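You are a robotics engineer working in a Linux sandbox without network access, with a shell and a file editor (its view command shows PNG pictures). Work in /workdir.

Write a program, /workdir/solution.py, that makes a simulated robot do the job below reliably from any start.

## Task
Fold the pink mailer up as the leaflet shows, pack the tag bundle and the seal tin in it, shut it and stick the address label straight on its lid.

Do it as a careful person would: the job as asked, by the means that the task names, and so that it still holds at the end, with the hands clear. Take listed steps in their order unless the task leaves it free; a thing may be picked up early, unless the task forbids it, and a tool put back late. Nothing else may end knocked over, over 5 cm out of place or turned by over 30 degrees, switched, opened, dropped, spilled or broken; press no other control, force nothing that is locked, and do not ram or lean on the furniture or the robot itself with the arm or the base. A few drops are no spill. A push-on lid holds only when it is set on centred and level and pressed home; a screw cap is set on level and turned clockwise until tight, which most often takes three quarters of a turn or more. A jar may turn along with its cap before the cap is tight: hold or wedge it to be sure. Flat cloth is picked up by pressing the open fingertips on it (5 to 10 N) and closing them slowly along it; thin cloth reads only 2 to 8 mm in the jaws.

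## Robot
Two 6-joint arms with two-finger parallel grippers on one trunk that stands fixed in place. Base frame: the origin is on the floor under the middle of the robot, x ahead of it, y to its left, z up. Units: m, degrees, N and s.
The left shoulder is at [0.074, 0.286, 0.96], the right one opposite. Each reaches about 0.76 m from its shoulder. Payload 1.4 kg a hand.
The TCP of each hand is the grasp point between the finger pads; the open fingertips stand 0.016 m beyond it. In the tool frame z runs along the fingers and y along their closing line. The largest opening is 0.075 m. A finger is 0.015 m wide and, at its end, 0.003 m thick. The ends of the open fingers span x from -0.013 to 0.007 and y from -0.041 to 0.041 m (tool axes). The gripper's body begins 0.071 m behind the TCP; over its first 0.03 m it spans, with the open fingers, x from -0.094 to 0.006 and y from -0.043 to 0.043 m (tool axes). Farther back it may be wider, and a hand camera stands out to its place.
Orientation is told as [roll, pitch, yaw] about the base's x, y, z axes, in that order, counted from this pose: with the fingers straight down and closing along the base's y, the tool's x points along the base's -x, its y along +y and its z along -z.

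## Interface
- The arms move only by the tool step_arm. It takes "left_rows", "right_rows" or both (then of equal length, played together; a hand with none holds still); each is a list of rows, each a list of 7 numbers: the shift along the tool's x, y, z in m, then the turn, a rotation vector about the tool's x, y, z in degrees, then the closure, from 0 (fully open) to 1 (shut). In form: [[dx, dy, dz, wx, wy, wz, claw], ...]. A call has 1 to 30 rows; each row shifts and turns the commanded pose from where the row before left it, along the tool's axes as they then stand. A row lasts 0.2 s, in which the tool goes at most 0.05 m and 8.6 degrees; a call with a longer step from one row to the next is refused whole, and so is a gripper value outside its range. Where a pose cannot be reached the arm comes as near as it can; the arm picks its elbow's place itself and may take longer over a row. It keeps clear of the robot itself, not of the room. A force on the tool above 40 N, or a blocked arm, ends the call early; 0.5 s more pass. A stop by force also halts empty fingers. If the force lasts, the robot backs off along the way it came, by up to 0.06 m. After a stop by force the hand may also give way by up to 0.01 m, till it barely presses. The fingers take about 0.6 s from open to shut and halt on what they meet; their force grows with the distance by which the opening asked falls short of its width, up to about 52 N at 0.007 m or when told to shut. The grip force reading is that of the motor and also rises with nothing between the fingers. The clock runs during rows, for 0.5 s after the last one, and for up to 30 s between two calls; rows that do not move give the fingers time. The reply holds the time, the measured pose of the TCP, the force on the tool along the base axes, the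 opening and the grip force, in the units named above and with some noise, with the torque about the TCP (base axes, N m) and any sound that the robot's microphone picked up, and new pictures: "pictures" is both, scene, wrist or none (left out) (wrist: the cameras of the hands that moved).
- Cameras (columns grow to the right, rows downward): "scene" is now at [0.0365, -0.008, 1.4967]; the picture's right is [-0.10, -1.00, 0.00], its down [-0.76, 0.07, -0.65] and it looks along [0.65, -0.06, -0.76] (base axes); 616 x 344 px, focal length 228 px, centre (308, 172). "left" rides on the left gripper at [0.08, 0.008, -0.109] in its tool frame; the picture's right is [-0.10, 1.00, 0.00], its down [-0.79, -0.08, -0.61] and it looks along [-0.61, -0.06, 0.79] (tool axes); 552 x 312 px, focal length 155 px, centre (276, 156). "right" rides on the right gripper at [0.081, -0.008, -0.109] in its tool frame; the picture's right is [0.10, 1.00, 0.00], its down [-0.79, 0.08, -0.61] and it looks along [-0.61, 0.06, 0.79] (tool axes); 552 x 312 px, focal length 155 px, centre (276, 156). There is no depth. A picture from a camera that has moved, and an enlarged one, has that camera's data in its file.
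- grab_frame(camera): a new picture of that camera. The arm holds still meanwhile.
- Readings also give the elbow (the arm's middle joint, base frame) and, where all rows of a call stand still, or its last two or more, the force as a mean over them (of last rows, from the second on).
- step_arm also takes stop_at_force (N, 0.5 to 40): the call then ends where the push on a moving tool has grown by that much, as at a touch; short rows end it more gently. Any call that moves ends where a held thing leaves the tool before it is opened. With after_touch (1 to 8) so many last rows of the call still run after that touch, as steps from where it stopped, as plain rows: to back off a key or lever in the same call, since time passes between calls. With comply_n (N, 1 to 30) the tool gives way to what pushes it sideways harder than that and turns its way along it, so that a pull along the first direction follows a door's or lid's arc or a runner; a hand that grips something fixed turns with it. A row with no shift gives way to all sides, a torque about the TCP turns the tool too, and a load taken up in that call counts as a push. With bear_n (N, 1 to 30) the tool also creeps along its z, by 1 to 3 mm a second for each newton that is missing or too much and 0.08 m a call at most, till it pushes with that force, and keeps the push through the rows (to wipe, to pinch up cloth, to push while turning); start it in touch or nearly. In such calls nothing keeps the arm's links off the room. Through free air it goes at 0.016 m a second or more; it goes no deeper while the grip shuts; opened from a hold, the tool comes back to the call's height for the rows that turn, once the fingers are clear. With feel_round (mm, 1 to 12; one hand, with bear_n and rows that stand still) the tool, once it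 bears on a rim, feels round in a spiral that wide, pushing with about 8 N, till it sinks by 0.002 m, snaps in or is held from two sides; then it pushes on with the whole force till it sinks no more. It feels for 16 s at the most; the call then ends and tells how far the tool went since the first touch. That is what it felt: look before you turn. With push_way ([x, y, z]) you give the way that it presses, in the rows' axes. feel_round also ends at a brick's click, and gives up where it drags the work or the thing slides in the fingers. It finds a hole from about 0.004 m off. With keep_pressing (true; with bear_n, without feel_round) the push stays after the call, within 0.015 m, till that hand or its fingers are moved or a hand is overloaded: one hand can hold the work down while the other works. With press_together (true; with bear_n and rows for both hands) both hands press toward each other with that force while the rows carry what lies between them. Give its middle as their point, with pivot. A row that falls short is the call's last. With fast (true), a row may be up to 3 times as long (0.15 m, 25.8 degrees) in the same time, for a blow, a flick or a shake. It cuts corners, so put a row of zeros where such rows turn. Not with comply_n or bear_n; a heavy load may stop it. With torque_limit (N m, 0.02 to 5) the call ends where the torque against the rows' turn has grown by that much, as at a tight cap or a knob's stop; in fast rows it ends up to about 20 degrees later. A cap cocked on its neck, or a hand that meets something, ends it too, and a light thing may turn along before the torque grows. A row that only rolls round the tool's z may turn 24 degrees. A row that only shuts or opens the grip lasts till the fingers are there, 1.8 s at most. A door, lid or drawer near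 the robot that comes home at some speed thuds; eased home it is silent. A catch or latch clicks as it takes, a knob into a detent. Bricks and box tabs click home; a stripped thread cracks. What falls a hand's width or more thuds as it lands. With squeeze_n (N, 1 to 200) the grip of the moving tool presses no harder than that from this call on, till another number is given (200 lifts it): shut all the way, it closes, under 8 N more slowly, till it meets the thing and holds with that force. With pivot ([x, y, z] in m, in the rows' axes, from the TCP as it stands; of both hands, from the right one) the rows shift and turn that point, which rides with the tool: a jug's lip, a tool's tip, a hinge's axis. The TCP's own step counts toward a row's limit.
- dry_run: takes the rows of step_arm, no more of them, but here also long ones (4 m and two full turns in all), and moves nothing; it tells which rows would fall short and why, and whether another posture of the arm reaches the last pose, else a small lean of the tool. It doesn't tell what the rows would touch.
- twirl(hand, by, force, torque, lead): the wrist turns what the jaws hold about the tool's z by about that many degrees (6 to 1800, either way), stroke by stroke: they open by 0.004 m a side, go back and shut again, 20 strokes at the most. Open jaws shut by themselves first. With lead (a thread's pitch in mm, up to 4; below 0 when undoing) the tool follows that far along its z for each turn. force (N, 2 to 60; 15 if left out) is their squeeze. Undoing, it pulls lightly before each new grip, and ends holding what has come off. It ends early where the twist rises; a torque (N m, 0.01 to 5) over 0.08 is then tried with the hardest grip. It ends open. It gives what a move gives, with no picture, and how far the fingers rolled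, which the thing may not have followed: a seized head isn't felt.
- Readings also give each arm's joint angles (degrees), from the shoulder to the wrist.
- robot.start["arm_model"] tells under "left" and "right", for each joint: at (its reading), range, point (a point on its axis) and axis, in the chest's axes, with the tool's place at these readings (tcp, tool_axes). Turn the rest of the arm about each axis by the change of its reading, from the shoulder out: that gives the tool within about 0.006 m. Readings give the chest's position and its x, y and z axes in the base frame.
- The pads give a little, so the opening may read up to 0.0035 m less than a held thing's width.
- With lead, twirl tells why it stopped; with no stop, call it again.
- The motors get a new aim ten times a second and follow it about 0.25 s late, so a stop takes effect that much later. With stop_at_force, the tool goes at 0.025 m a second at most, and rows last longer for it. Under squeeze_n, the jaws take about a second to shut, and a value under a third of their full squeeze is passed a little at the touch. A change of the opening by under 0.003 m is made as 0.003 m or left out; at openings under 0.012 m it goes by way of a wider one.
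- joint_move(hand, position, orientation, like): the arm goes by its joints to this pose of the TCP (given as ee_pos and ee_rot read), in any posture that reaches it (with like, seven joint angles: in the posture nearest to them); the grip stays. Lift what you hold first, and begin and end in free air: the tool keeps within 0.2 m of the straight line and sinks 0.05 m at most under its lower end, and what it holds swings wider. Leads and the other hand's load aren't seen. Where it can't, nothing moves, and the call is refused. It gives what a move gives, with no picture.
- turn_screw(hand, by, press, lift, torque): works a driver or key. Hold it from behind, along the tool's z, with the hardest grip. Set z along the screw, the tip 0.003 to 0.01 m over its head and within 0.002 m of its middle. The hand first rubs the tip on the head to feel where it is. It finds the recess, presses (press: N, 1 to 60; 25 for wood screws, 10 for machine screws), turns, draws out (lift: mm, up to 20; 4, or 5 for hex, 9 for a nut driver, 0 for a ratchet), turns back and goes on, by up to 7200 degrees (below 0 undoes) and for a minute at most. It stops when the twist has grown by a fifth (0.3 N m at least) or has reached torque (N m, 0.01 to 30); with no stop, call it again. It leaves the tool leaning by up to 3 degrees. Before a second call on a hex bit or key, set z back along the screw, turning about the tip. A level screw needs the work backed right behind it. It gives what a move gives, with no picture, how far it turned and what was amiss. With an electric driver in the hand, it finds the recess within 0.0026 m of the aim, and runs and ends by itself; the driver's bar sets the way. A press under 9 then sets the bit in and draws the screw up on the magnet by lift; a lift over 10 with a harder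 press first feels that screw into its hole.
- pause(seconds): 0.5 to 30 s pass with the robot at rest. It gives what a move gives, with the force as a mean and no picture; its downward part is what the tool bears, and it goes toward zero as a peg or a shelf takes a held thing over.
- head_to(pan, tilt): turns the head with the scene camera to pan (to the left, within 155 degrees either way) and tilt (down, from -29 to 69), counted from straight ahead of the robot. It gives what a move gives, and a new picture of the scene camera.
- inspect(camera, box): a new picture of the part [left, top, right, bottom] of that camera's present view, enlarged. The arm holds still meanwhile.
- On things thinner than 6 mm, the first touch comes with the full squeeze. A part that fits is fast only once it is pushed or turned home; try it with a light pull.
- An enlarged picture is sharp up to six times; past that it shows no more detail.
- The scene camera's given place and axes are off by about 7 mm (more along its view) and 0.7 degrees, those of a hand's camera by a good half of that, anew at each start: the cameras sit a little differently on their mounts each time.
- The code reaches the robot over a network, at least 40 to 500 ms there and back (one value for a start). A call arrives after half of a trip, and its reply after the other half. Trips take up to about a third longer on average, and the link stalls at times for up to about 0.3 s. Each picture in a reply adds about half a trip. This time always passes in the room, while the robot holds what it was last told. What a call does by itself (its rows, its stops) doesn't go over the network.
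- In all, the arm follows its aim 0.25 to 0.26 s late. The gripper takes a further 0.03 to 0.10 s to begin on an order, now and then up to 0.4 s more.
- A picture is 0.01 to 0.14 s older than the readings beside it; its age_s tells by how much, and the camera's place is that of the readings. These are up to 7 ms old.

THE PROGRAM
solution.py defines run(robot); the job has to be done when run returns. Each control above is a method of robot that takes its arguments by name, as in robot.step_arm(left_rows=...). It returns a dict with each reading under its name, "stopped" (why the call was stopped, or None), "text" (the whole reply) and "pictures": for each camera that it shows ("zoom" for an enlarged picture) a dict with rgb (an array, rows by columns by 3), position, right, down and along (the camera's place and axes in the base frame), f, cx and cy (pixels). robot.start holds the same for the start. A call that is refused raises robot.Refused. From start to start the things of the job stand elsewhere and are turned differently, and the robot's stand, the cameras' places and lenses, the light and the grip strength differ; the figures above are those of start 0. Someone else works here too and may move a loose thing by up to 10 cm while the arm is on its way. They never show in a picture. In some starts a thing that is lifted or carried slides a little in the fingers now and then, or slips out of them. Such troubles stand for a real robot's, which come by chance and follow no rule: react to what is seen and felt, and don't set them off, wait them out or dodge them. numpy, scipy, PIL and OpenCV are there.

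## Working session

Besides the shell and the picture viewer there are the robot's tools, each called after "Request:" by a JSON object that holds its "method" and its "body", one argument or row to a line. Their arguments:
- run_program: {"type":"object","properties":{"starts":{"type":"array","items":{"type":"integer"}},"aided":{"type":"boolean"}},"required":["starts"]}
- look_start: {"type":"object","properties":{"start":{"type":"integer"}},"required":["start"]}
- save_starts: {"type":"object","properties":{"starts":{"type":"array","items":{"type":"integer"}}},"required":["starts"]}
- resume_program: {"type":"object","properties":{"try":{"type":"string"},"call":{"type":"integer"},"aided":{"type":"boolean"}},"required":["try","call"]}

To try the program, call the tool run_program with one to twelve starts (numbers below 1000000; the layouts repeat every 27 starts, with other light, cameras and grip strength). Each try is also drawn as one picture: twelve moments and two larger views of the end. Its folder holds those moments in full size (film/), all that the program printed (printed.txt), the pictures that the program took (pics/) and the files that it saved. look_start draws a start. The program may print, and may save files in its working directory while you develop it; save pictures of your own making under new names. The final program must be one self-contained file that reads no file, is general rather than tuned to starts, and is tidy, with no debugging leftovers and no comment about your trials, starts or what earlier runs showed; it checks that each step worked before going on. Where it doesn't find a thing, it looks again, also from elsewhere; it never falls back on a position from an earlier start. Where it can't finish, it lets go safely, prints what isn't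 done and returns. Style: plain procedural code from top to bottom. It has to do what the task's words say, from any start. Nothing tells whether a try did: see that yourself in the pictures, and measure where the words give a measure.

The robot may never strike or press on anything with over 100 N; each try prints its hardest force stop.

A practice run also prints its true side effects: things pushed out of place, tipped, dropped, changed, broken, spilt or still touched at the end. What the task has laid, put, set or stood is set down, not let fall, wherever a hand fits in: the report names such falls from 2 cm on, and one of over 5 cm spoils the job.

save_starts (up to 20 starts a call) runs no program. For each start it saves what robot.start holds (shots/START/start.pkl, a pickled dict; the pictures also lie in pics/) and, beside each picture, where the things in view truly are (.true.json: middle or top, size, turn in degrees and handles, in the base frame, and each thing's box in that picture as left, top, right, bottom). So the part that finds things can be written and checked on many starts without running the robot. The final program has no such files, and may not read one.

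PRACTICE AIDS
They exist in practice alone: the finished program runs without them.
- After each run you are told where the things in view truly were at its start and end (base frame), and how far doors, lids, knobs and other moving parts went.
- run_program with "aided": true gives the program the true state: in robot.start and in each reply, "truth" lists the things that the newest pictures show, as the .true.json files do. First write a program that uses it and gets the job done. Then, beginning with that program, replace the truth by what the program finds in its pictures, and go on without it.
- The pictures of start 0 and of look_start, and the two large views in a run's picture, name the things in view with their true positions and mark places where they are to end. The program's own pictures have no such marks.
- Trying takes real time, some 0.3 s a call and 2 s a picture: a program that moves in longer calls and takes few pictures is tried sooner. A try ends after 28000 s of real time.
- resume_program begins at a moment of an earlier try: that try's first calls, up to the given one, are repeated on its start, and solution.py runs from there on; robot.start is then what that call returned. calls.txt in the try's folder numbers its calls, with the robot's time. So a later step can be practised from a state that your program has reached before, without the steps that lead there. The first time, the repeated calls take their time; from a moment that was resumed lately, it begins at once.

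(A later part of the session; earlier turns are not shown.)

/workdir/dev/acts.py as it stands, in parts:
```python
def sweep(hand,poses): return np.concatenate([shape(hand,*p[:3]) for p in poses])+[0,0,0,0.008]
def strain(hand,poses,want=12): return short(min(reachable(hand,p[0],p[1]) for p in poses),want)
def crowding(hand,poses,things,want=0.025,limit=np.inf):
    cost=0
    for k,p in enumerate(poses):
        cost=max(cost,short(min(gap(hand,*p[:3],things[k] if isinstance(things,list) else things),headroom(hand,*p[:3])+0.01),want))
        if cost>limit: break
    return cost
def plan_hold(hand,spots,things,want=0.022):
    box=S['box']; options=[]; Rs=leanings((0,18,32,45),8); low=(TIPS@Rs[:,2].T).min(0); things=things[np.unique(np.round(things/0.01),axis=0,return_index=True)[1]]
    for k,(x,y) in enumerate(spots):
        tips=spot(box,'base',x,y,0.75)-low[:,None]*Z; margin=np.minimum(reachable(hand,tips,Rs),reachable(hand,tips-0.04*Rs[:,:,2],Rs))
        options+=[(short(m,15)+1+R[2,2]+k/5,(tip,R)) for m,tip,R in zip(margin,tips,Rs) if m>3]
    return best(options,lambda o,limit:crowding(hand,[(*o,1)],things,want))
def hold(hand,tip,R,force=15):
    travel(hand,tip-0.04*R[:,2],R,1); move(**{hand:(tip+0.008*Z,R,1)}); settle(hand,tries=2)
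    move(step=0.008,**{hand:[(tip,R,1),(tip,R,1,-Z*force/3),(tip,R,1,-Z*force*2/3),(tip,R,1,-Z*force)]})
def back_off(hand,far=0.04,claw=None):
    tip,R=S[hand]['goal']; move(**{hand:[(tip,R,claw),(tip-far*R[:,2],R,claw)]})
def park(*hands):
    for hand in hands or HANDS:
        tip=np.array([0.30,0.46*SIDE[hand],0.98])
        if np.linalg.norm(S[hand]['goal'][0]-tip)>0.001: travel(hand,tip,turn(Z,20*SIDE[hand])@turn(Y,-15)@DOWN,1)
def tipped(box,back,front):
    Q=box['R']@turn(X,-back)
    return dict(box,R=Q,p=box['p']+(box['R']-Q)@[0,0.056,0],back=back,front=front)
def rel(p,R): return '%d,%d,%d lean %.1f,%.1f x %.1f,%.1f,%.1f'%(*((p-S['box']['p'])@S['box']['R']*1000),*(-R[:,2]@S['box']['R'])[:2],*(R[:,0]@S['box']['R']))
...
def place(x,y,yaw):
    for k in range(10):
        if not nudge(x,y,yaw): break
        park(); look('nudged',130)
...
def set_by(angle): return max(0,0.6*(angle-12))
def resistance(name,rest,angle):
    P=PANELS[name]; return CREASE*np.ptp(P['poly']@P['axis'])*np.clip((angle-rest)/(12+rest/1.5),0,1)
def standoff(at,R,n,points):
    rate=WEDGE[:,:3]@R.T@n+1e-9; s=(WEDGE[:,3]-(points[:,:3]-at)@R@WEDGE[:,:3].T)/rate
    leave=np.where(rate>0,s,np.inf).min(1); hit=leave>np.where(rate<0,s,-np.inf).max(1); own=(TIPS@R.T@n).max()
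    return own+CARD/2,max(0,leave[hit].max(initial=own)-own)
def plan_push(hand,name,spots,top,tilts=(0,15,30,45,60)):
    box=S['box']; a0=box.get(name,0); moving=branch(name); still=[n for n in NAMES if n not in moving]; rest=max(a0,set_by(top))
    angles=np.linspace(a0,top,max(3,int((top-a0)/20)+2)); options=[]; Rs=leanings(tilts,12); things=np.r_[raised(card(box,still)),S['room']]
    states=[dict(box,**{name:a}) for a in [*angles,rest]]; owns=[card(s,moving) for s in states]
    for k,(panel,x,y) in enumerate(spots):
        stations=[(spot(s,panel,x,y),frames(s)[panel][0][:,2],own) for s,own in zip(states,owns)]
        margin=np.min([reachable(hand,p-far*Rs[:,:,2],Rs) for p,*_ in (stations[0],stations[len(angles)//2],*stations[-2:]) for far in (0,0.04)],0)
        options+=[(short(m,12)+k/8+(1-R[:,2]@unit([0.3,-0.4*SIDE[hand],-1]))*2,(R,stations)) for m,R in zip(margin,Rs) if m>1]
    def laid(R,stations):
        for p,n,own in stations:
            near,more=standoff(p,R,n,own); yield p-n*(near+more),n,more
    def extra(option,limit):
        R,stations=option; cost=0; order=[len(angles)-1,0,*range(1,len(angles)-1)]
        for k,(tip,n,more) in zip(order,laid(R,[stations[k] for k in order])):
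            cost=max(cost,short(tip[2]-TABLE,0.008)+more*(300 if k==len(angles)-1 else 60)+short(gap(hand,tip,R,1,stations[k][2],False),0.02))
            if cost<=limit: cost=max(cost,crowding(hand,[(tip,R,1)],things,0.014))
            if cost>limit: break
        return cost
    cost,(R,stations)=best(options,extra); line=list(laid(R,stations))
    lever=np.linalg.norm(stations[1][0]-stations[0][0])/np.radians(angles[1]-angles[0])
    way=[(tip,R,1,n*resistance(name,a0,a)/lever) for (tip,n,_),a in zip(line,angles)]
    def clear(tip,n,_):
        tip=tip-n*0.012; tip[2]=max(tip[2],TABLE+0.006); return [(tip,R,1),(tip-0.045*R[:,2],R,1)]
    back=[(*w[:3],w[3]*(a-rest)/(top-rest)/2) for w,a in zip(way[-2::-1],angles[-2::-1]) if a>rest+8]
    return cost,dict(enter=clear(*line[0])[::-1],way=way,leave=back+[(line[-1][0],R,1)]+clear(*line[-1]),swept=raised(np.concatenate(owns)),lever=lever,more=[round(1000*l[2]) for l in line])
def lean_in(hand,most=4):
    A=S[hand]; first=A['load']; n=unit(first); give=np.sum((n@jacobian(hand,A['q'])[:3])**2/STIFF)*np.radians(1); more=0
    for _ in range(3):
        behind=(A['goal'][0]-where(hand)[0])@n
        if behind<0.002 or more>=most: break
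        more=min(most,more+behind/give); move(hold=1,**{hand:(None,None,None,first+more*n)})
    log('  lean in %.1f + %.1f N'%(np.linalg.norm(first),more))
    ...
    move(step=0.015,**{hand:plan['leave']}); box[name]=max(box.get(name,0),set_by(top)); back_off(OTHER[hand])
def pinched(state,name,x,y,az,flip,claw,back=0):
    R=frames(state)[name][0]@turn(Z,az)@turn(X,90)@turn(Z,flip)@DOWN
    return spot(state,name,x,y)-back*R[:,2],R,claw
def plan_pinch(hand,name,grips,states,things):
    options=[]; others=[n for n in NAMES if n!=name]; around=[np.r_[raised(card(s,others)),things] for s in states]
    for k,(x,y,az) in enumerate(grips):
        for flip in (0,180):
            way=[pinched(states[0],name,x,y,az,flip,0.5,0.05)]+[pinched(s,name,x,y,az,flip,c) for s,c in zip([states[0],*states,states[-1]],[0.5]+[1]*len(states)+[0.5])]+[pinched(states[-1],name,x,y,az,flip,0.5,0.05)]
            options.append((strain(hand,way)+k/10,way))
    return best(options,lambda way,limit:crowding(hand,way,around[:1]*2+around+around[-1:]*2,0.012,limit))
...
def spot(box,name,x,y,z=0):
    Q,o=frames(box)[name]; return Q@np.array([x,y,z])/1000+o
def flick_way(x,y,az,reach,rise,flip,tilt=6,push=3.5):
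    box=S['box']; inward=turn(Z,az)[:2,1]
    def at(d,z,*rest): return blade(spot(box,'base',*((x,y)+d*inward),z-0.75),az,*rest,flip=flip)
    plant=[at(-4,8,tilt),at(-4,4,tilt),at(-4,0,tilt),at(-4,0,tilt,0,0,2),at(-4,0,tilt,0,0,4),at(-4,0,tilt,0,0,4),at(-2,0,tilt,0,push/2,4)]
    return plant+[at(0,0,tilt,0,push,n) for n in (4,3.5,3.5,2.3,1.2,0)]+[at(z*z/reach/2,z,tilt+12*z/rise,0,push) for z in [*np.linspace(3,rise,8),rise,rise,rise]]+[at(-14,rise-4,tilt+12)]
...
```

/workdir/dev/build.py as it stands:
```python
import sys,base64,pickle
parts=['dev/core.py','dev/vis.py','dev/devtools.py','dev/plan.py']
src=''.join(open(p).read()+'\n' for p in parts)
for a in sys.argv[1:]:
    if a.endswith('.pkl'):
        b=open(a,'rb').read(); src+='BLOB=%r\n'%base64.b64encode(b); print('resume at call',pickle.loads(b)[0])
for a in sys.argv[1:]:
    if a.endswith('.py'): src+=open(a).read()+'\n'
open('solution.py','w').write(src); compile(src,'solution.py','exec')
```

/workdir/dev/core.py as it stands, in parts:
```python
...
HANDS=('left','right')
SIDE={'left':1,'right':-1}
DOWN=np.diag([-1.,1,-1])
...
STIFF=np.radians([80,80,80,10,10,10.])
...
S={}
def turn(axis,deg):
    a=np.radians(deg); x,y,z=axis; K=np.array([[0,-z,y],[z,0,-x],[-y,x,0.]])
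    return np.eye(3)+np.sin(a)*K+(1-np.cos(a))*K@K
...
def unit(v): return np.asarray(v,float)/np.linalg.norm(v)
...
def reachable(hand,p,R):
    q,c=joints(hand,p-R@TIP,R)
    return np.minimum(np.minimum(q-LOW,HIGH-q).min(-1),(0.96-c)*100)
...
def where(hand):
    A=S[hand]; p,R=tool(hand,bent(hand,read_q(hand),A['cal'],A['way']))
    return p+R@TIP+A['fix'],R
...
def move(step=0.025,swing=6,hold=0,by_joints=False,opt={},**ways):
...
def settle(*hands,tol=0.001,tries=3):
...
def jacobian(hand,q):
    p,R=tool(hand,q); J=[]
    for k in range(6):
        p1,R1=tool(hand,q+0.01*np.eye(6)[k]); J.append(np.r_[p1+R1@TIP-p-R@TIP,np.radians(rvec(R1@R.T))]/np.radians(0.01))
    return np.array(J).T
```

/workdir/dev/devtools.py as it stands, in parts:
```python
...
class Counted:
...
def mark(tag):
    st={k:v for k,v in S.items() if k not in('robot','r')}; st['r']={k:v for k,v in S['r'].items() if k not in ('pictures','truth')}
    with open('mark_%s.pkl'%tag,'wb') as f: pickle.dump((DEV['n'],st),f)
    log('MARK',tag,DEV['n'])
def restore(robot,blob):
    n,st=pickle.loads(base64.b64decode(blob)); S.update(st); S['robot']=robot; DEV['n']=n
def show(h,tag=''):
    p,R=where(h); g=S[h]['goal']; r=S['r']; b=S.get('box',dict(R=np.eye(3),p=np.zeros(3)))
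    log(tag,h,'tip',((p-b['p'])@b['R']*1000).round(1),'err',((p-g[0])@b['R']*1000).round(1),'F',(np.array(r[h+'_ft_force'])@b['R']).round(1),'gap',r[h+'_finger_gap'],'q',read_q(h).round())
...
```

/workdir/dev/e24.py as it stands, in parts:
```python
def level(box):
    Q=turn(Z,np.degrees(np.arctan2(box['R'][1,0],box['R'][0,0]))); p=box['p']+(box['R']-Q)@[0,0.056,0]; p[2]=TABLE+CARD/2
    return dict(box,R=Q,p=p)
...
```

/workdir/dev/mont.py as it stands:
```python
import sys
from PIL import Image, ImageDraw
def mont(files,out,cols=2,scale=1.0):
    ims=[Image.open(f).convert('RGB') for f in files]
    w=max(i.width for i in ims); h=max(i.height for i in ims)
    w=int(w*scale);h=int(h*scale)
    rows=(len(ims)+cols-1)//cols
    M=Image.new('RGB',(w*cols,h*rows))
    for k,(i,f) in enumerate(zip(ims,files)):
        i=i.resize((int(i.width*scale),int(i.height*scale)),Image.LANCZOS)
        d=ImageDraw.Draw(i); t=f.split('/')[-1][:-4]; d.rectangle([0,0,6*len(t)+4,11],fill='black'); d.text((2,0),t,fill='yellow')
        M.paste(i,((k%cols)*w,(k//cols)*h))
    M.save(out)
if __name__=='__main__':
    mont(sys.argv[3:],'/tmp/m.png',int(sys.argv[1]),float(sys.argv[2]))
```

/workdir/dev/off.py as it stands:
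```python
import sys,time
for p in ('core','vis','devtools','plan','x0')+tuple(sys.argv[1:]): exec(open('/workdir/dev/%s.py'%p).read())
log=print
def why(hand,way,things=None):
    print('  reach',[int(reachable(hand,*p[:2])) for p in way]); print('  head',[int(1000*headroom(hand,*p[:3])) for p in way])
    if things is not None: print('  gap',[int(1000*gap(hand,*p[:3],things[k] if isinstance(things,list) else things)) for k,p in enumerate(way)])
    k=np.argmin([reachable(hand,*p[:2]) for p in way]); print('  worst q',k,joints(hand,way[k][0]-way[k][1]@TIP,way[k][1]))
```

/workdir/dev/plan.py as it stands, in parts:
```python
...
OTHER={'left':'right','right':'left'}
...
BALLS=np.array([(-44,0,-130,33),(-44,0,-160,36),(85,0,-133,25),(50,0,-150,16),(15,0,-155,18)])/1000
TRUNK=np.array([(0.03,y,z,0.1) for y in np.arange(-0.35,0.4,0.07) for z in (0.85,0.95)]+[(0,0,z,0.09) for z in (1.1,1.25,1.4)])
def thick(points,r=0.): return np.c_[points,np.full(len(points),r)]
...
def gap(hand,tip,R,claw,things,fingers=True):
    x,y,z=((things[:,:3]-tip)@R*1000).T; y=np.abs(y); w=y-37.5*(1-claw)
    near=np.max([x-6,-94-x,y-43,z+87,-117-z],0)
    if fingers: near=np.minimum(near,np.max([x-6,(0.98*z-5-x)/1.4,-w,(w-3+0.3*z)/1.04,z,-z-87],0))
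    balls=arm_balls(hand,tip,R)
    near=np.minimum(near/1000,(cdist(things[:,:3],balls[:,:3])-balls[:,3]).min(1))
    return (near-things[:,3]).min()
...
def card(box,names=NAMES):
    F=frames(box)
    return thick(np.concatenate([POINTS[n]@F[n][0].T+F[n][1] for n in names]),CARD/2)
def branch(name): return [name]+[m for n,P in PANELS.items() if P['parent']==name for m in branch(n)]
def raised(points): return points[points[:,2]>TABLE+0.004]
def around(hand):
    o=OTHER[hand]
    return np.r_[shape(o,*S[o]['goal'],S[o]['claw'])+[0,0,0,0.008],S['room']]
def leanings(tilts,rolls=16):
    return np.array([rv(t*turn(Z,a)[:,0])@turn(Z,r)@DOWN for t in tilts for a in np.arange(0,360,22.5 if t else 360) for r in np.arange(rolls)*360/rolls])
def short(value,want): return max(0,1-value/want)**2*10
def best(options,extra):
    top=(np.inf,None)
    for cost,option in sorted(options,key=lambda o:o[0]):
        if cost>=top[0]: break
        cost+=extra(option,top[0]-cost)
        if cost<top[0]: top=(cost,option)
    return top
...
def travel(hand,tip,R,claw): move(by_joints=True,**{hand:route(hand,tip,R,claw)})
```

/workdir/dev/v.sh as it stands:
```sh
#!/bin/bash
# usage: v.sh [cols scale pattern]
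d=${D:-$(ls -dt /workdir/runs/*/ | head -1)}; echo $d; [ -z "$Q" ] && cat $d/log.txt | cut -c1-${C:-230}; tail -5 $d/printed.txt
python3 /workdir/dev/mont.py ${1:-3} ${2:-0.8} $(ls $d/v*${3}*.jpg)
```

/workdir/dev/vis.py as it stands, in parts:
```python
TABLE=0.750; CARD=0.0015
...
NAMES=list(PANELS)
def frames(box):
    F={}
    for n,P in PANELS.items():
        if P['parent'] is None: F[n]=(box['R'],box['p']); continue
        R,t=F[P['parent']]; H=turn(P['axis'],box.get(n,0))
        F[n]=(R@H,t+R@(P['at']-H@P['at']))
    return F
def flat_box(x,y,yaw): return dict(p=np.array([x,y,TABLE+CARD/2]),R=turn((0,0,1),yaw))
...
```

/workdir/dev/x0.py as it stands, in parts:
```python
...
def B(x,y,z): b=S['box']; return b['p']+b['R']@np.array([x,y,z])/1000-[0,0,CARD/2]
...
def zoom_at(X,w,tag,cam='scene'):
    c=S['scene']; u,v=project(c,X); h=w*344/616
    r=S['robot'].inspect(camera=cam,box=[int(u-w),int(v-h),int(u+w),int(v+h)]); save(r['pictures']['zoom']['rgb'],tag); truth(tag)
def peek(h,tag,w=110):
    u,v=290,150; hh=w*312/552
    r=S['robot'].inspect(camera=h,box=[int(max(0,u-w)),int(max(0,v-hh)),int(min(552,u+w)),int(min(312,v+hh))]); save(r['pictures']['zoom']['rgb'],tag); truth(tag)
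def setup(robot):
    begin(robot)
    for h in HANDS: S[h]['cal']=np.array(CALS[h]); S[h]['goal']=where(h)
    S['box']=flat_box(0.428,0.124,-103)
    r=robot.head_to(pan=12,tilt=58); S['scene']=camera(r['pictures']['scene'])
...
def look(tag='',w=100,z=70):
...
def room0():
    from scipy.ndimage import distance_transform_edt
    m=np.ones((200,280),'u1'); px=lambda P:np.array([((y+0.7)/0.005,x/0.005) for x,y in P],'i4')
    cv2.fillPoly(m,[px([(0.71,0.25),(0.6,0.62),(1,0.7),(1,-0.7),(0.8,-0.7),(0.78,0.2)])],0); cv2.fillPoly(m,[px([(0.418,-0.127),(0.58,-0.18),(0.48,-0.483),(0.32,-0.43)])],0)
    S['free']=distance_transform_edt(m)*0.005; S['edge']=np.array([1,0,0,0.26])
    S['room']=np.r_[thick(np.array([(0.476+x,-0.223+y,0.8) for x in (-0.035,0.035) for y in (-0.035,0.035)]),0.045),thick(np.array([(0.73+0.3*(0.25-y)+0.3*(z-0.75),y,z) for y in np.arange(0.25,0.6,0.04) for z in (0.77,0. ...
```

View /workdir/runs/038_start0/film.png

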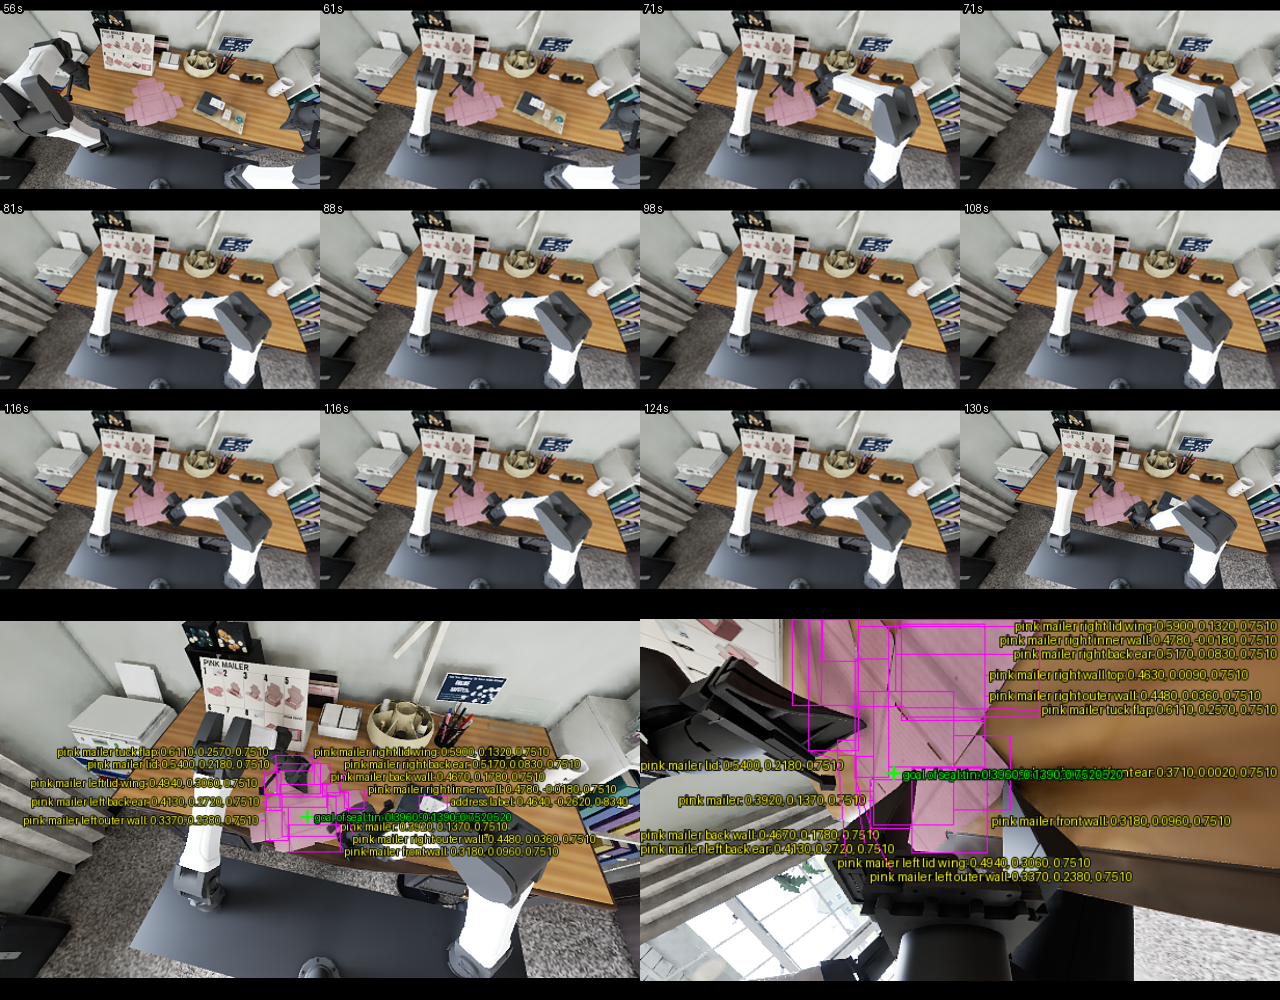

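```bash
cd /workdir; python3 - <<'E'
import re
s=open('dev/plan.py').read()
s=s.replace("TRUNK=np.array([(0.03,y,z,0.1) for y in np.arange(-0.35,0.4,0.07) for z in (0.85,0.95)]+[(0,0,z,0.09) for z in (1.1,1.25,1.4)])",
"TRUNK=np.array([(x,y,0.95,0.02) for y in np.arange(-0.36,0.37,0.03) for x in (0.06,0.11)]+[(0,0,z,0.09) for z in (0.75,0.85,1.1,1.25,1.4)])")
open('dev/plan.py','w').write(s)
E
cat > dev/e25.py <<'E'
def seesawed(box,inside,tilt):
    pivot=np.array([0,-inside,0]); Q=box['R']@turn(X,tilt)
    return dict(box,R=Q,p=box['p']+(box['R']-Q)@pivot)
def seesaw_plan(inside):
    flat=dict(S['box']); up=seesawed(flat,inside,17); S['box']['back']=22
    c,plan=plan_push('left','back',[('lid',x,y) for x in (-70,-95) for y in (180,205)],105); S['box']['back']=0
    things=np.r_[sweep('left',plan['enter']+plan['way'][:1]),raised(card(up)),S['room']]
    c2,o=plan_hold('right',[(x,-103) for x in (35,-35)],things)
    c3,o3=plan_hold('right',[(50,-30),(70,-30),(0,-30)],np.r_[sweep('left',plan['way']+plan['leave']),plan['swept'],S['room']])
    log(c,plan['more'],rel(*plan['way'][0][:2]),'press',c2,rel(*o),'hold',c3,rel(*o3))
    return flat,up,plan,o,o3
def run(robot):
    robot=Counted(robot); setup(robot); room0(); park(); look('start',130)
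    place(0.311,0.13,-92); mark('a'); box=S['box']
    inside=box['p'][0]-0.243; flat,up,plan,(tip,R),o3=seesaw_plan(inside)
    travel('right',tip+0.03*Z,R,1); move(right=(tip+0.006*Z,R,1)); settle('right',tries=2)
    for d in (0.003,0.007,0.011):
        move(step=0.004,hold=2,right=(tip-d*Z,R,1,-1.5*Z)); show('right'); zoom_at(B(0,30,40),110,'see')
    box.update(up); travel('left',*plan['enter'][0]); move(left=plan['enter'][1]); zoom_at(B(0,30,40),110,'under')
    move(step=0.004,right=(tip+0.02*Z,R,1)); box.update(flat,back=22); zoom_at(B(0,30,40),110,'rest')
    hold('right',*o3); move(step=0.012,hold=1,left=plan['way']); lean_in('left'); robot.pause(seconds=5); peek('left','top',180)
    move(step=0.015,left=plan['leave']); box['back']=55; back_off('right'); park(); look('free'); mark('b')
E
cat > /tmp/t.py <<'E'
exec(open('/workdir/dev/off.py').read()); exec(open('/workdir/dev/acts.py').read()); exec(open('/workdir/dev/e25.py').read())
room0()
for e in (0.16,0.243,0.325):
    S['box']=flat_box(e+0.068,0.13,-92); t=time.time(); flat,up,plan,o,o3=seesaw_plan(0.068); print(time.time()-t); why('right',[(*o,1)])
E
python3 /tmp/t.py
```

```text
1.7809820435436232 [12, 10, 8, 4, 0, 0, 8] -95,201,38 lean -0.9,-0.0 x 0.3,-0.9,0.4 press 0.04894348370484636 34,-103,1 lean -0.0,0.3 x 1.0,0.0,0.0 hold 3.276765204046068 50,-30,2 lean -0.2,-0.2 x 1.0,0.0,0.2
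1.192892074584961
  reach [31]
  head [14]
  worst q 0 (array([ 74.813 ,  55.6011, -16.0841,  55.3482,  17.351 , -15.9298]), np.float64(0.49765300975941307))
1.8694298592648233 [20, 11, 8, 3, 1, 0, 8] -95,203,31 lean -0.7,-0.0 x 0.4,-0.9,0.4 press 0.0 34,-103,0 lean 0.0,0.0 x 0.0,-1.0,0.0 hold 0.04894348370484636 50,-29,2 lean -0.1,-0.3 x 1.0,0.0,0.1
0.7399308681488037
  reach [39]
  head [22]
  worst q 0 (array([64.4051, 49.7808, -6.9212, 47.1404,  0.    , 64.4051]), np.float64(0.35318087249512936))
3.0595612712855145 [43, 39, 20, 10, 5, 1, 20] -95,212,11 lean -0.6,-0.3 x 0.7,-0.5,0.4 press 0.0 34,-103,0 lean 0.0,0.0 x 0.0,-1.0,0.0 hold 0.04894348370484636 50,-29,1 lean 0.0,-0.3 x 1.0,0.0,0.0
0.6579105854034424
  reach [31]
  head [61]
  worst q 0 (array([ 55.5997,  59.1266, -25.0273,  55.9007,   0.    ,  55.5997]), np.float64(0.626441825420484))
```

```bash
cd /workdir; python3 dev/build.py dev/x0.py dev/acts.py dev/e25.py
```

```text
(no output)
```

Request:
{"method": "run_program", "body": {
  "starts": [0],
  "aided": true
}}

```text
start 0: the program ran to its end; ended at 97 s after 46 calls; force stops 0; side effects: none; picture: runs/039_start0/film.png
truly, at the start (base frame, m): pink mailer middle [0.428, 0.124, 0.751], turned -103.0 degrees; tag bundle middle [0.436, -0.348, 0.768], turned -18.0 degrees; pink mailer inside top [0.432, 0.123, 0.752], turned -103.0 degrees; seal tin middle [0.412, -0.421, 0.767], turned -18.0 degrees; address label middle [0.464, -0.262, 0.834], turned -18.0 degrees; pink mailer right front ear middle [0.322, 0.038, 0.751], turned to -0.0 degrees (shut 90.0, open 0.0); pink mailer front wall middle [0.345, 0.143, 0.751], turned to 0.0 degrees (shut 90.0, open 0.0); pink mailer right outer wall middle [0.401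, 0.012, 0.751], turned to -0.0 degrees (shut 90.0, open 0.0); pink mailer right wall top middle [0.394, -0.019, 0.751], turned to 0.0 degrees (shut 90.0, open 0.0); pink mailer right inner wall middle [0.387, -0.049, 0.751], turned to 0.0 degrees (shut 90.0, open 0.0); pink mailer right back ear middle [0.484, -0.001, 0.751], turned to 0.0 degrees (shut 90.0, open 0.0); pink mailer left front ear middle [0.371, 0.248, 0.751], turned to -0.0 degrees (shut 90.0, open 0.0); pink mailer back wall middle [0.511, 0.104, 0.751], turned to -0.0 degrees (shut 90.0, open 0.0); pink mailer left outer wall middle [0.454, 0.236, 0.751], turned to -0.0 degrees (shut 90.0, open 0.0); pink mailer left wall top middle [0.461, 0.266, 0.751], turned to 0.0 degrees (shut 90.0, open 0.0); label feeder middle [0.476, -0.223, 0.796], turned -18.0 degrees
truly, at the end (base frame, m): pink mailer middle [0.307, 0.132, 0.751], turned -93.0 degrees; tag bundle middle [0.436, -0.348, 0.768], turned -18.0 degrees; pink mailer inside top [0.311, 0.132, 0.752], turned -93.0 degrees; seal tin middle [0.412, -0.421, 0.767], turned -18.0 degrees; address label middle [0.464, -0.262, 0.834], turned -18.0 degrees; pink mailer left inner wall middle [0.317, 0.309, 0.752], turned to 0.0 degrees (shut 90.0, open 0.0); pink mailer left wall top middle [0.315, 0.278, 0.752], turned to 0.0 degrees (shut 90.0, open 0.0); pink mailer left outer wall middle [0.313, 0.247, 0.751], turned to 0.4 degrees (shut 90.0, open 0.0); pink mailer left front ear middle [0.23, 0.245, 0.751], turned to 0.0 degrees (shut 90.0, open 0.0); swap goods board middle [0.45, -0.305, 0.754], turned -18.0 degrees; pink mailer left back ear middle [0.396, 0.235, 0.751], turned to 0.2 degrees (shut 90.0, open 0.0); label feeder middle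 [0.476, -0.223, 0.796], turned -18.0 degrees; pink mailer left lid wing middle [0.483, 0.222, 0.752], turned to 1.2 degrees (shut 90.0, open 0.0); pink mailer front wall middle [0.222, 0.137, 0.751], turned to 0.2 degrees (shut 90.0, open 0.0); pink mailer back wall middle [0.392, 0.127, 0.751], turned to -0.6 degrees (shut 90.0, open 0.0); desk top right drawer middle [0.512, -0.512, 0.636], slid to 0.0 (shut 0.0, open 0.33)
truly, parts that move: pink mailer right front ear turns from 90 (shut) to 0 (open) degrees: -0 at the start, -0 to 0.1 on the way, 0.1 at the end; pink mailer front wall turns from 90 (shut) to 0 (open) degrees: 0 at the start, -4.2 to 0.2 on the way, 0.2 at the end; pink mailer right outer wall turns from 90 (shut) to 0 (open) degrees: -0 at the start, -0 to 0.1 on the way, 0.1 at the end; pink mailer right wall top turns from 90 (shut) to 0 (open) degrees: 0 at the start, 0 to 0 on the way, 0 at the end; pink mailer right inner wall turns from 90 (shut) to 0 (open) degrees: 0 at the start, 0 to 0 on the way, 0 at the end; pink mailer right back ear turns from 90 (shut) to 0 (open) degrees: 0 at the start, 0 to 0 on the way, -0 at the end; pink mailer left front ear turns from 90 (shut) to 0 (open) degrees: -0 at the start, -0 to -0 on the way, 0 at the end; pink mailer back wall turns from 90 (shut) to 0 (open) degrees: -0 at the start, -0.7 to -0 on the way, -0.6 at the end
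```

```bash
cd /workdir; C=200 dev/v.sh 3 0.8
```

```text
/workdir/runs/039_start0/
[4]    T start 428 124 751 -103 t0 | 
[4] nudge left now 8.2 -> 1.7 (-25+277j) expect (335+133j) -96.0
[11]    T nudged 338 155 751 -101 t0 | 
[11] nudge left now 3.1 -> 0.5 (-129+100j) expect (309+136j) -93.0
[18]    T nudged 316 137 751 -93 t0 | 
[18] placed 0.6
[18] MARK a 18
[18] 2.1561128909069 [28, 17, 8, 5, 0, 0, 8] -95,206,25 lean -0.5,-0.0 x 0.5,-0.8,0.2 press 0.0 34,-102,0 lean 0.0,0.0 x 0.1,-1.0,0.0 hold 0.04894348370484636 49,-30,2 lean -0.1,-0.3 x 1.0,0.0,0.1
[23]  right tip [  40.4 -101.5   -1.4] err [5.4 1.5 0.8] F [ 0.3 -0.1  3.3] gap 0.0 q [ 63.  53. -12.  52.   2.  62.]
[24]    T see 316 137 755 -93 t2 | front -4 back -1
[25]  right tip [  39.8 -101.6   -5.9] err [4.8 1.4 0.4] F [ 0.4 -0.5  3.5] gap 0.0 q [ 63.  53. -12.  51.   3.  62.]
[26]    T see 314 136 768 -94 t13 | front -4 back -1
[27]  right tip [  39.2 -100.9   -8.6] err [4.2 2.1 1.6] F [-0.1 -1.3  2. ] gap 0.0 q [ 63.  53. -12.  51.   3.  62.]
[28]    T see 312 135 777 -95 t20 | front -4 back -1
[31]    T under 311 135 778 -95 t21 | front -4 back -1
[33]    T rest 307 133 751 -93 t0 | front -2 wingL 1
[39]   lean in 1.1 + 0.0 N
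[41]    T top 307 133 751 -93 t0 | 
[46]    T free 307 132 751 -93 t0 | back -1 wingL 1
[46] MARK b 46
```

View /tmp/m.png

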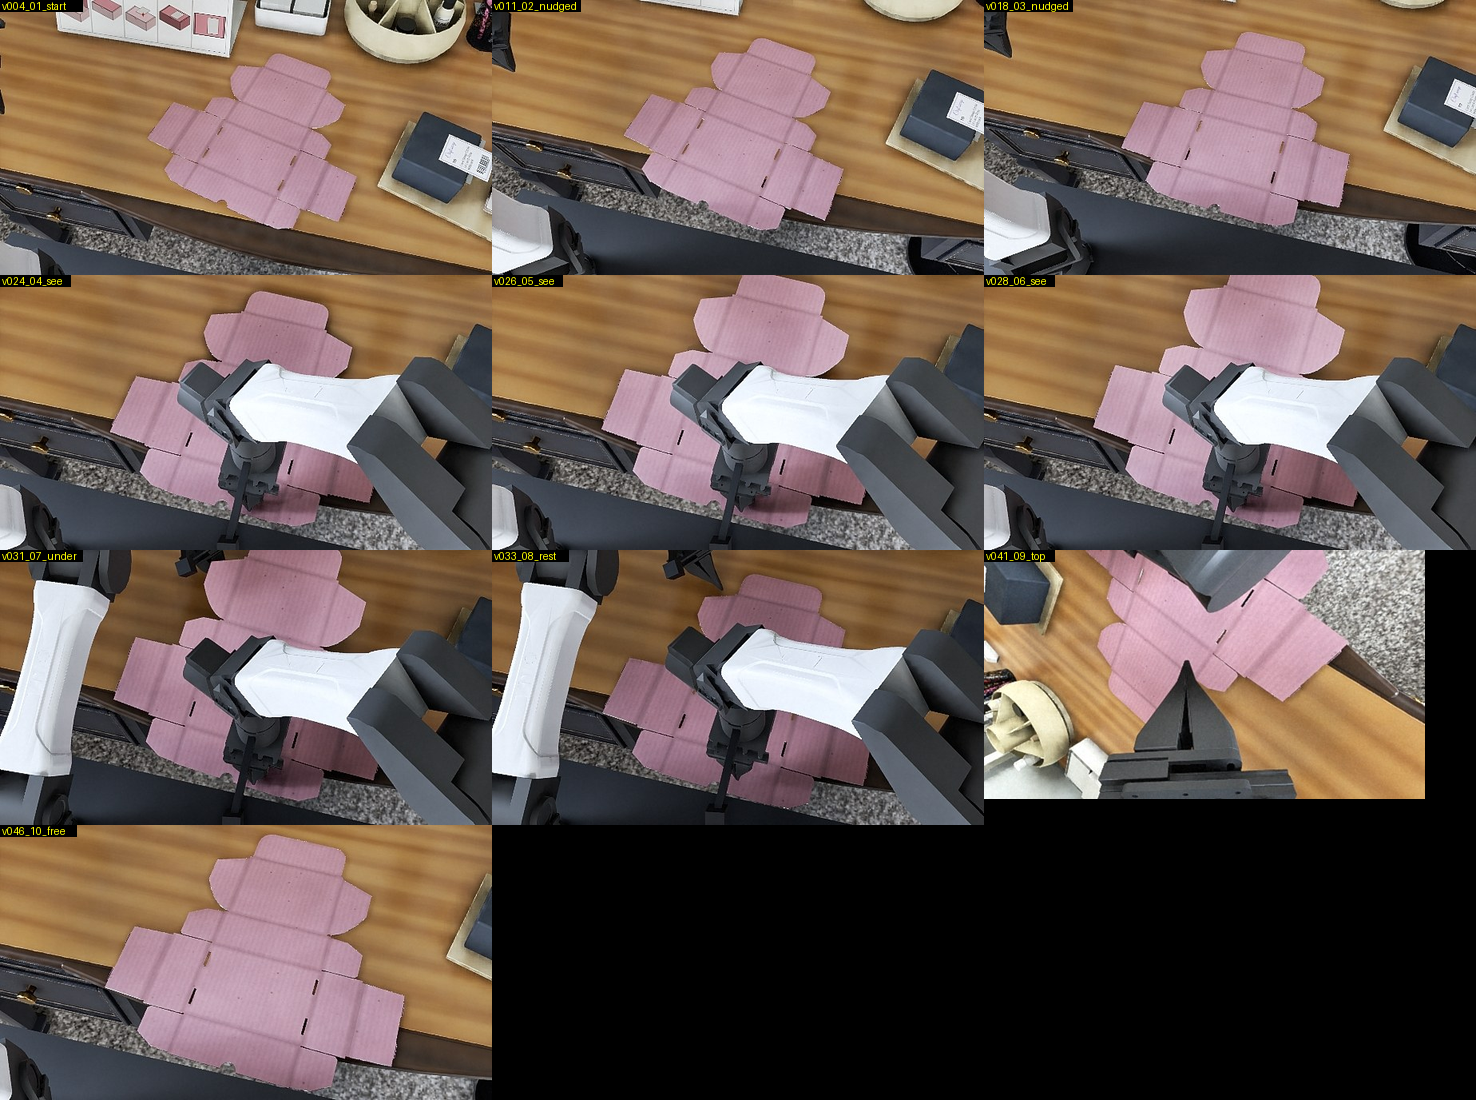

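```bash
cd /workdir; cp dev/acts.py dev/acts_old.py; python3 - <<'E'
s=open('dev/acts.py').read()
a=s.index('def plan_push'); b=s.index('def pinched')
new='''def plan_push(hand,spots,states,last,forces,side=1,things=NOTHING,tilts=(0,15,30,45,60)):
    still=[n for n in NAMES if np.allclose(card(states[0],[n]),card(states[-1],[n]))]; moving=[n for n in NAMES if n not in still]
    options=[]; Rs=leanings(tilts,12); things=np.r_[raised(card(states[0],still)),S['room'],things]; n=len(states); states=[*states,last]
    owns=[card(s,moving) for s in states]
    for k,(panel,x,y) in enumerate(spots):
        stations=[(spot(s,panel,x,y),side*frames(s)[panel][0][:,2],own) for s,own in zip(states,owns)]
        margin=np.min([reachable(hand,p-far*Rs[:,:,2],Rs) for p,*_ in (stations[0],stations[n//2],*stations[-2:]) for far in (0,0.04)],0)
        options+=[(short(m,12)+k/8+(1-R[:,2]@unit([0.3,-0.4*SIDE[hand],-1]))*2,(R,stations)) for m,R in zip(margin,Rs) if m>1]
    def laid(R,stations):
        for p,normal,own in stations:
            near,more=standoff(p,R,normal,own); yield p-normal*(near+more),normal,more
    def extra(option,limit):
        R,stations=option; cost=0; order=[n-1,0,*range(1,n-1)]
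        for k,(tip,_,more) in zip(order,laid(R,[stations[k] for k in order])):
            cost=max(cost,short(tip[2]-TABLE,0.008)*(side>0)+more*(300 if k==n-1 else 60)+short(gap(hand,tip,R,1,stations[k][2],False),0.02))
            if cost<=limit: cost=max(cost,crowding(hand,[(tip,R,1)],things,0.014))
            if cost>limit: break
        return cost
    cost,(R,stations)=best(options,extra); line=list(laid(R,stations)); (p0,n0,_),(p1,n1,_)=stations[:2]
    lever=np.linalg.norm(p1-p0)/np.linalg.norm(n1-n0)
    way=[(tip,R,1,normal*moment/lever) for (tip,normal,_),moment in zip(line,forces)]
    def clear(tip,normal,_):
        tip=tip-normal*0.012; tip[2]=max(tip[2],TABLE+0.006); return [(tip,R,1),(tip-0.045*R[:,2],R,1)]
    spring=np.linalg.norm(line[-1][1]-line[-2][1]); back=[(w,1-np.linalg.norm(l[1]-line[-2][1])/(spring+1e-6)) for w,l in zip(way[-2::-1],line[-3::-1])]
    back=[(*w[:3],w[3]*share/2) for w,share in back if share>0.1]
    return cost,dict(enter=clear(*line[0])[::-1],way=way,leave=back+[(line[-1][0],R,1)]+clear(*line[-1]),swept=raised(np.concatenate(owns)),lever=lever,more=[round(1000*l[2]) for l in line])
def plan_fold(hand,name,spots,top,box=None,**options):
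    box=box or S['box']; a0=box.get(name,0); angles=np.linspace(a0,top,max(3,int((top-a0)/20)+2))
    return plan_push(hand,spots,[dict(box,**{name:a}) for a in angles],dict(box,**{name:max(a0,set_by(top))}),[resistance(name,a0,a) for a in angles],**options)
def taken(hand,plan): return np.r_[sweep(hand,plan['enter']+plan['way']+plan['leave']),plan['swept'],raised(card(S['box'])),S['room']]
def lean_in(hand,most=4):
    A=S[hand]; first=A['load']; n=unit(first); give=np.sum((n@jacobian(hand,A['q'])[:3])**2/STIFF)*np.radians(1); more=0
    for _ in range(3):
        behind=(A['goal'][0]-where(hand)[0])@n
        if behind<0.002 or more>=most: break
        more=min(most,more+behind/give); move(hold=1,**{hand:(None,None,None,first+more*n)})
    log('  lean in %.1f + %.1f N'%(np.linalg.norm(first),more))
def enter(hand,plan):
    travel(hand,*plan['enter'][0]); move(**{hand:plan['enter'][1]}); settle(hand,tries=1)
def bend(hand,plan):
    move(step=0.012,hold=1,**{hand:plan['way']}); lean_in(hand); S['robot'].pause(seconds=5); peek(hand,'top',200)
    move(step=0.015,**{hand:plan['leave']})
def fold(hand,name,spots,top,holds,go=True):
    c,plan=plan_fold(hand,name,spots,top); box=S['box']; c2,o=plan_hold(OTHER[hand],holds,taken(hand,plan))
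    log('fold',name,top,hand,round(c,2),'lever %.0f'%(1000*plan['lever']),plan['more'],rel(*plan['way'][0][:2]),'hold',round(c2,2),rel(*o))
    if not go: return c+c2
    assert c+c2<18
    hold(OTHER[hand],*o); enter(hand,plan); bend(hand,plan); box[name]=max(box.get(name,0),set_by(top)); back_off(OTHER[hand])
'''
s=s[:a]+new+s[b:]
s=s[:s.index('def flick_way')]
s=s.replace("def sweep(","NOTHING=np.zeros((0,4))\ndef sweep(",1)
s=s.replace("def tipped(box,back,front):\n    Q=box['R']@turn(X,-back)\n    return dict(box,R=Q,p=box['p']+(box['R']-Q)@[0,0.056,0],back=back,front=front)",
"def tipped(box,tilt,about=0.056,**angles):\n    Q=box['R']@turn(X,-tilt)\n    return dict(box,R=Q,p=box['p']+(box['R']-Q)@[0,about,0],**angles)\ndef level(box):\n    Q=turn(Z,np.degrees(np.arctan2(box['R'][1,0],box['R'][0,0]))); p=box['p']+(box['R']-Q)@[0,0.056,0]; p[2]=TABLE+CARD/2\n    return dict(box,R=Q,p=p)")
open('dev/acts.py','w').write(s)
E
cat > dev/e26.py <<'E'
def plan_seesaw(inside):
    flat=dict(S['box']); up=tipped(flat,-20,-inside)
    c,plan=plan_fold('left','back',[('lid',x,170) for x in (-85,-70)],120,dict(flat,back=25))
    c2,o=plan_hold('right',[(x,-103) for x in (35,-35)],np.r_[sweep('left',plan['enter']+plan['way'][:1]),raised(card(up)),S['room']])
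    c3,o3=plan_hold('right',[(50,-30),(70,-30),(0,-30)],taken('left',plan))
    log(c,plan['more'],rel(*plan['way'][0][:2]),'press',c2,rel(*o),'hold',c3,rel(*o3))
    return flat,up,plan,o,o3
def plan_handle(home):
    flat=dict(S['box']); top=flat['back']-8; states=[tipped(flat,t,back=top if t else flat['back']) for t in np.linspace(0,top,5)]
    c,plan=plan_push('left',[('lid',x,y) for y in (190,160) for x in (-40,0)],states,states[-1],[0,0.03,0.03,0.03,0.3],-1)
    log('tip',c,plan['more'],rel(*plan['way'][0][:2])); return plan,states[-1]
def plan_carry(home):
    now=dict(S['box']); t0=now['back']; home=dict(now,**home)
    states=[now]+[tipped(home,t,front=f,back=t0) for t,f in ((t0,25),(t0*0.66,85-t0*0.66),(t0*0.33,90-t0*0.33),(0,95))]
    c,way=plan_pinch('right','front',[(x,-88,az) for az in (0,20,35) for x in (40,55)],states,around('left')[:0]); log('pinch',c,rel(*way[1][:2])); return c,way,states
def run(robot):
    robot=Counted(robot); restore(robot,BLOB); box=S['box']
    flat,up,plan,(tip,R),o3=plan_seesaw(box['p'][0]-0.243)
    travel('right',tip+0.03*Z,R,1); move(right=(tip+0.006*Z,R,1)); settle('right',tries=2)
    move(step=0.003,hold=2,right=(tip-0.011*Z,R,1,-1.5*Z))
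    box.update(up); enter('left',plan); zoom_at(B(0,30,40),110,'under')
    move(step=0.004,right=(tip+0.02*Z,R,1)); box.update(tipped(flat,-12,-0.07)); zoom_at(B(0,30,40),110,'rest')
    travel('right',o3[0]-0.04*o3[1][:,2],o3[1],1); box.update(flat,back=25); hold('right',*o3); bend('left',plan); box['back']=60; back_off('right'); park(); look('free'); mark('b')
    home=flat_box(0.39,0.13,-80); plan,state=plan_handle(home)
    enter('left',plan); move(step=0.015,left=plan['way']); look('tipped'); c,way,states=plan_carry(home); assert c<10
    travel('right',*way[0]); move(right=way[1]); move(hold=2,right=way[2]); peek('right','pinch',200); back_off('left',0.06); park('left')
    move(step=0.012,hold=15,right=way[3:7]); peek('right','down',200); move(hold=2,right=way[7]); move(right=way[8]); box.update(states[-1],front=50); park(); look('home'); mark('c')
E
cat > /tmp/t.py <<'E'
exec(open('/workdir/dev/off.py').read()); exec(open('/workdir/dev/acts.py').read()); exec(open('/workdir/dev/e26.py').read())
room0(); S['room']=S['room'][:4]
for h in HANDS: S[h]=dict(goal=(np.array([0.30,0.46*SIDE[h],0.98]),DOWN),claw=1)
for e in (0.16,0.243,0.325):
    S['box']=flat_box(e+0.068,0.13,-92); t=time.time(); flat,up,plan,o,o3=plan_seesaw(0.068); S['box']['back']=62
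    home=flat_box(0.39,0.13,-80); plan,state=plan_handle(home); S['box']=state; c,way,states=plan_carry(home); why('right',way); print(time.time()-t)
E
python3 /tmp/t.py
```

```text
2.8425338041165986 [36, 27, 16, 5, 0, 0, 14] -84,177,9 lean -0.7,0.2 x 0.6,-0.4,0.7 press 0.04894348370484636 34,-103,1 lean -0.0,0.3 x 1.0,0.0,0.0 hold 15.421998221308668 70,-30,4 lean 0.7,-0.2 x -0.6,-0.8,0.3Traceback (most recent call last):
  File "/tmp/t.py", line 6, in <module>
    home=flat_box(0.39,0.13,-80); plan,state=plan_handle(home); S['box']=state; c,way,states=plan_carry(home); why('right',way); print(time.time()-t)
                                             ~~~~~~~~~~~^^^^^^
  File "<string>", line 10, in plan_handle
  File "<string>", line 81, in plan_push
  File "<string>", line 31, in card
ValueError: need at least one array to concatenate
```

```bash
cd /workdir; sed -i 's/return thick(np.concatenate(\[POINTS\[n\]@F\[n\]\[0\].T+F\[n\]\[1\] for n in names\]),CARD\/2)/return thick(np.concatenate([np.zeros((0,3))]+[POINTS[n]@F[n][0].T+F[n][1] for n in names]),CARD\/2)/' dev/plan.py; sed -i "s/120,dict(flat,back=25)/108,dict(flat,back=25)/; s/\[(50,-30),(70,-30),(0,-30)\]/[(50,-25),(70,-25),(70,-40)]/" dev/e26.py; sed -i 's/=62/=57/' /tmp/t.py; python3 /tmp/t.py
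```

```text
2.893563454409086 [36, 29, 20, 9, 0, 0, 21] -84,177,9 lean -0.7,0.2 x 0.6,-0.4,0.7 press 0.04894348370484636 34,-103,1 lean -0.0,0.3 x 1.0,0.0,0.0 hold 1.535994317790721 50,-25,2 lean -0.2,-0.2 x 1.0,0.0,0.2
tip 0.008087789093460085 [0, 0, 0, 0, 0, 0] -40,125,114 lean -0.3,-0.4 x 0.1,-0.9,-0.4
pinch 139.51311371699046 40,-88,0 lean -0.0,-1.0 x 1.0,0.0,-0.0
  reach [16, 28, 28, 20, 8, 8, 1, 1, -8]
  head [-5, -38, -38, 153, 150, 123, 90, 88, 138]
  worst q 8 (array([ 55.2778,  75.805 , -76.2392,  93.9571,   3.5504, -44.8314]), np.float64(1.0416435427617372))
1.0143027305603027
3.7526936821781947 [42, 33, 22, 11, 1, 0, 23] -84,179,5 lean -0.9,-0.0 x 0.0,-1.0,0.0 press 0.0 34,-103,0 lean 0.0,0.0 x 0.0,-1.0,0.0 hold 0.056708050921402894 50,-24,2 lean -0.1,-0.3 x 1.0,0.0,0.1
tip 0.008087789093460085 [0, 0, 0, 0, 0, 0] -40,125,114 lean -0.3,-0.4 x 0.1,-0.9,-0.4
pinch 0.8313424317792794 40,-88,0 lean 0.6,-0.8 x 0.8,0.6,-0.0
  reach [39, 44, 44, 65, 59, 59, 56, 56, 51]
  head [0, 0, 0, 148, 127, 99, 67, 67, 108]
  worst q 0 (array([ 77.4863,   6.4026,  43.7671,  -7.1285, -25.0702, -34.9934]), np.float64(-0.5000949316237238))
0.6074504852294922
21.457927681415022 [51, 48, 41, 29, 21, 15, 42] -84,183,-3 lean -0.8,-0.4 x 0.5,-0.9,0.1 press 0.0 34,-103,0 lean 0.0,0.0 x 0.0,-1.0,0.0 hold 0.15195190384357393 50,-24,2 lean 0.0,-0.5 x 1.0,0.0,0.0
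tip 0.008087789093460085 [0, 0, 0, 0, 0, 0] -40,125,114 lean -0.3,-0.4 x 0.1,-0.9,-0.4
pinch 0.2 40,-88,0 lean 0.3,-0.9 x 0.9,0.3,-0.0
  reach [58, 60, 60, 51, 41, 41, 40, 40, 32]
  head [53, 71, 71, 158, 156, 130, 96, 83, 130]
  worst q 8 (array([ 48.1539,  45.7286, -19.1249,  54.4785,  18.6354, -49.4979]), np.float64(0.5429647075961517))
0.5712902545928955
```

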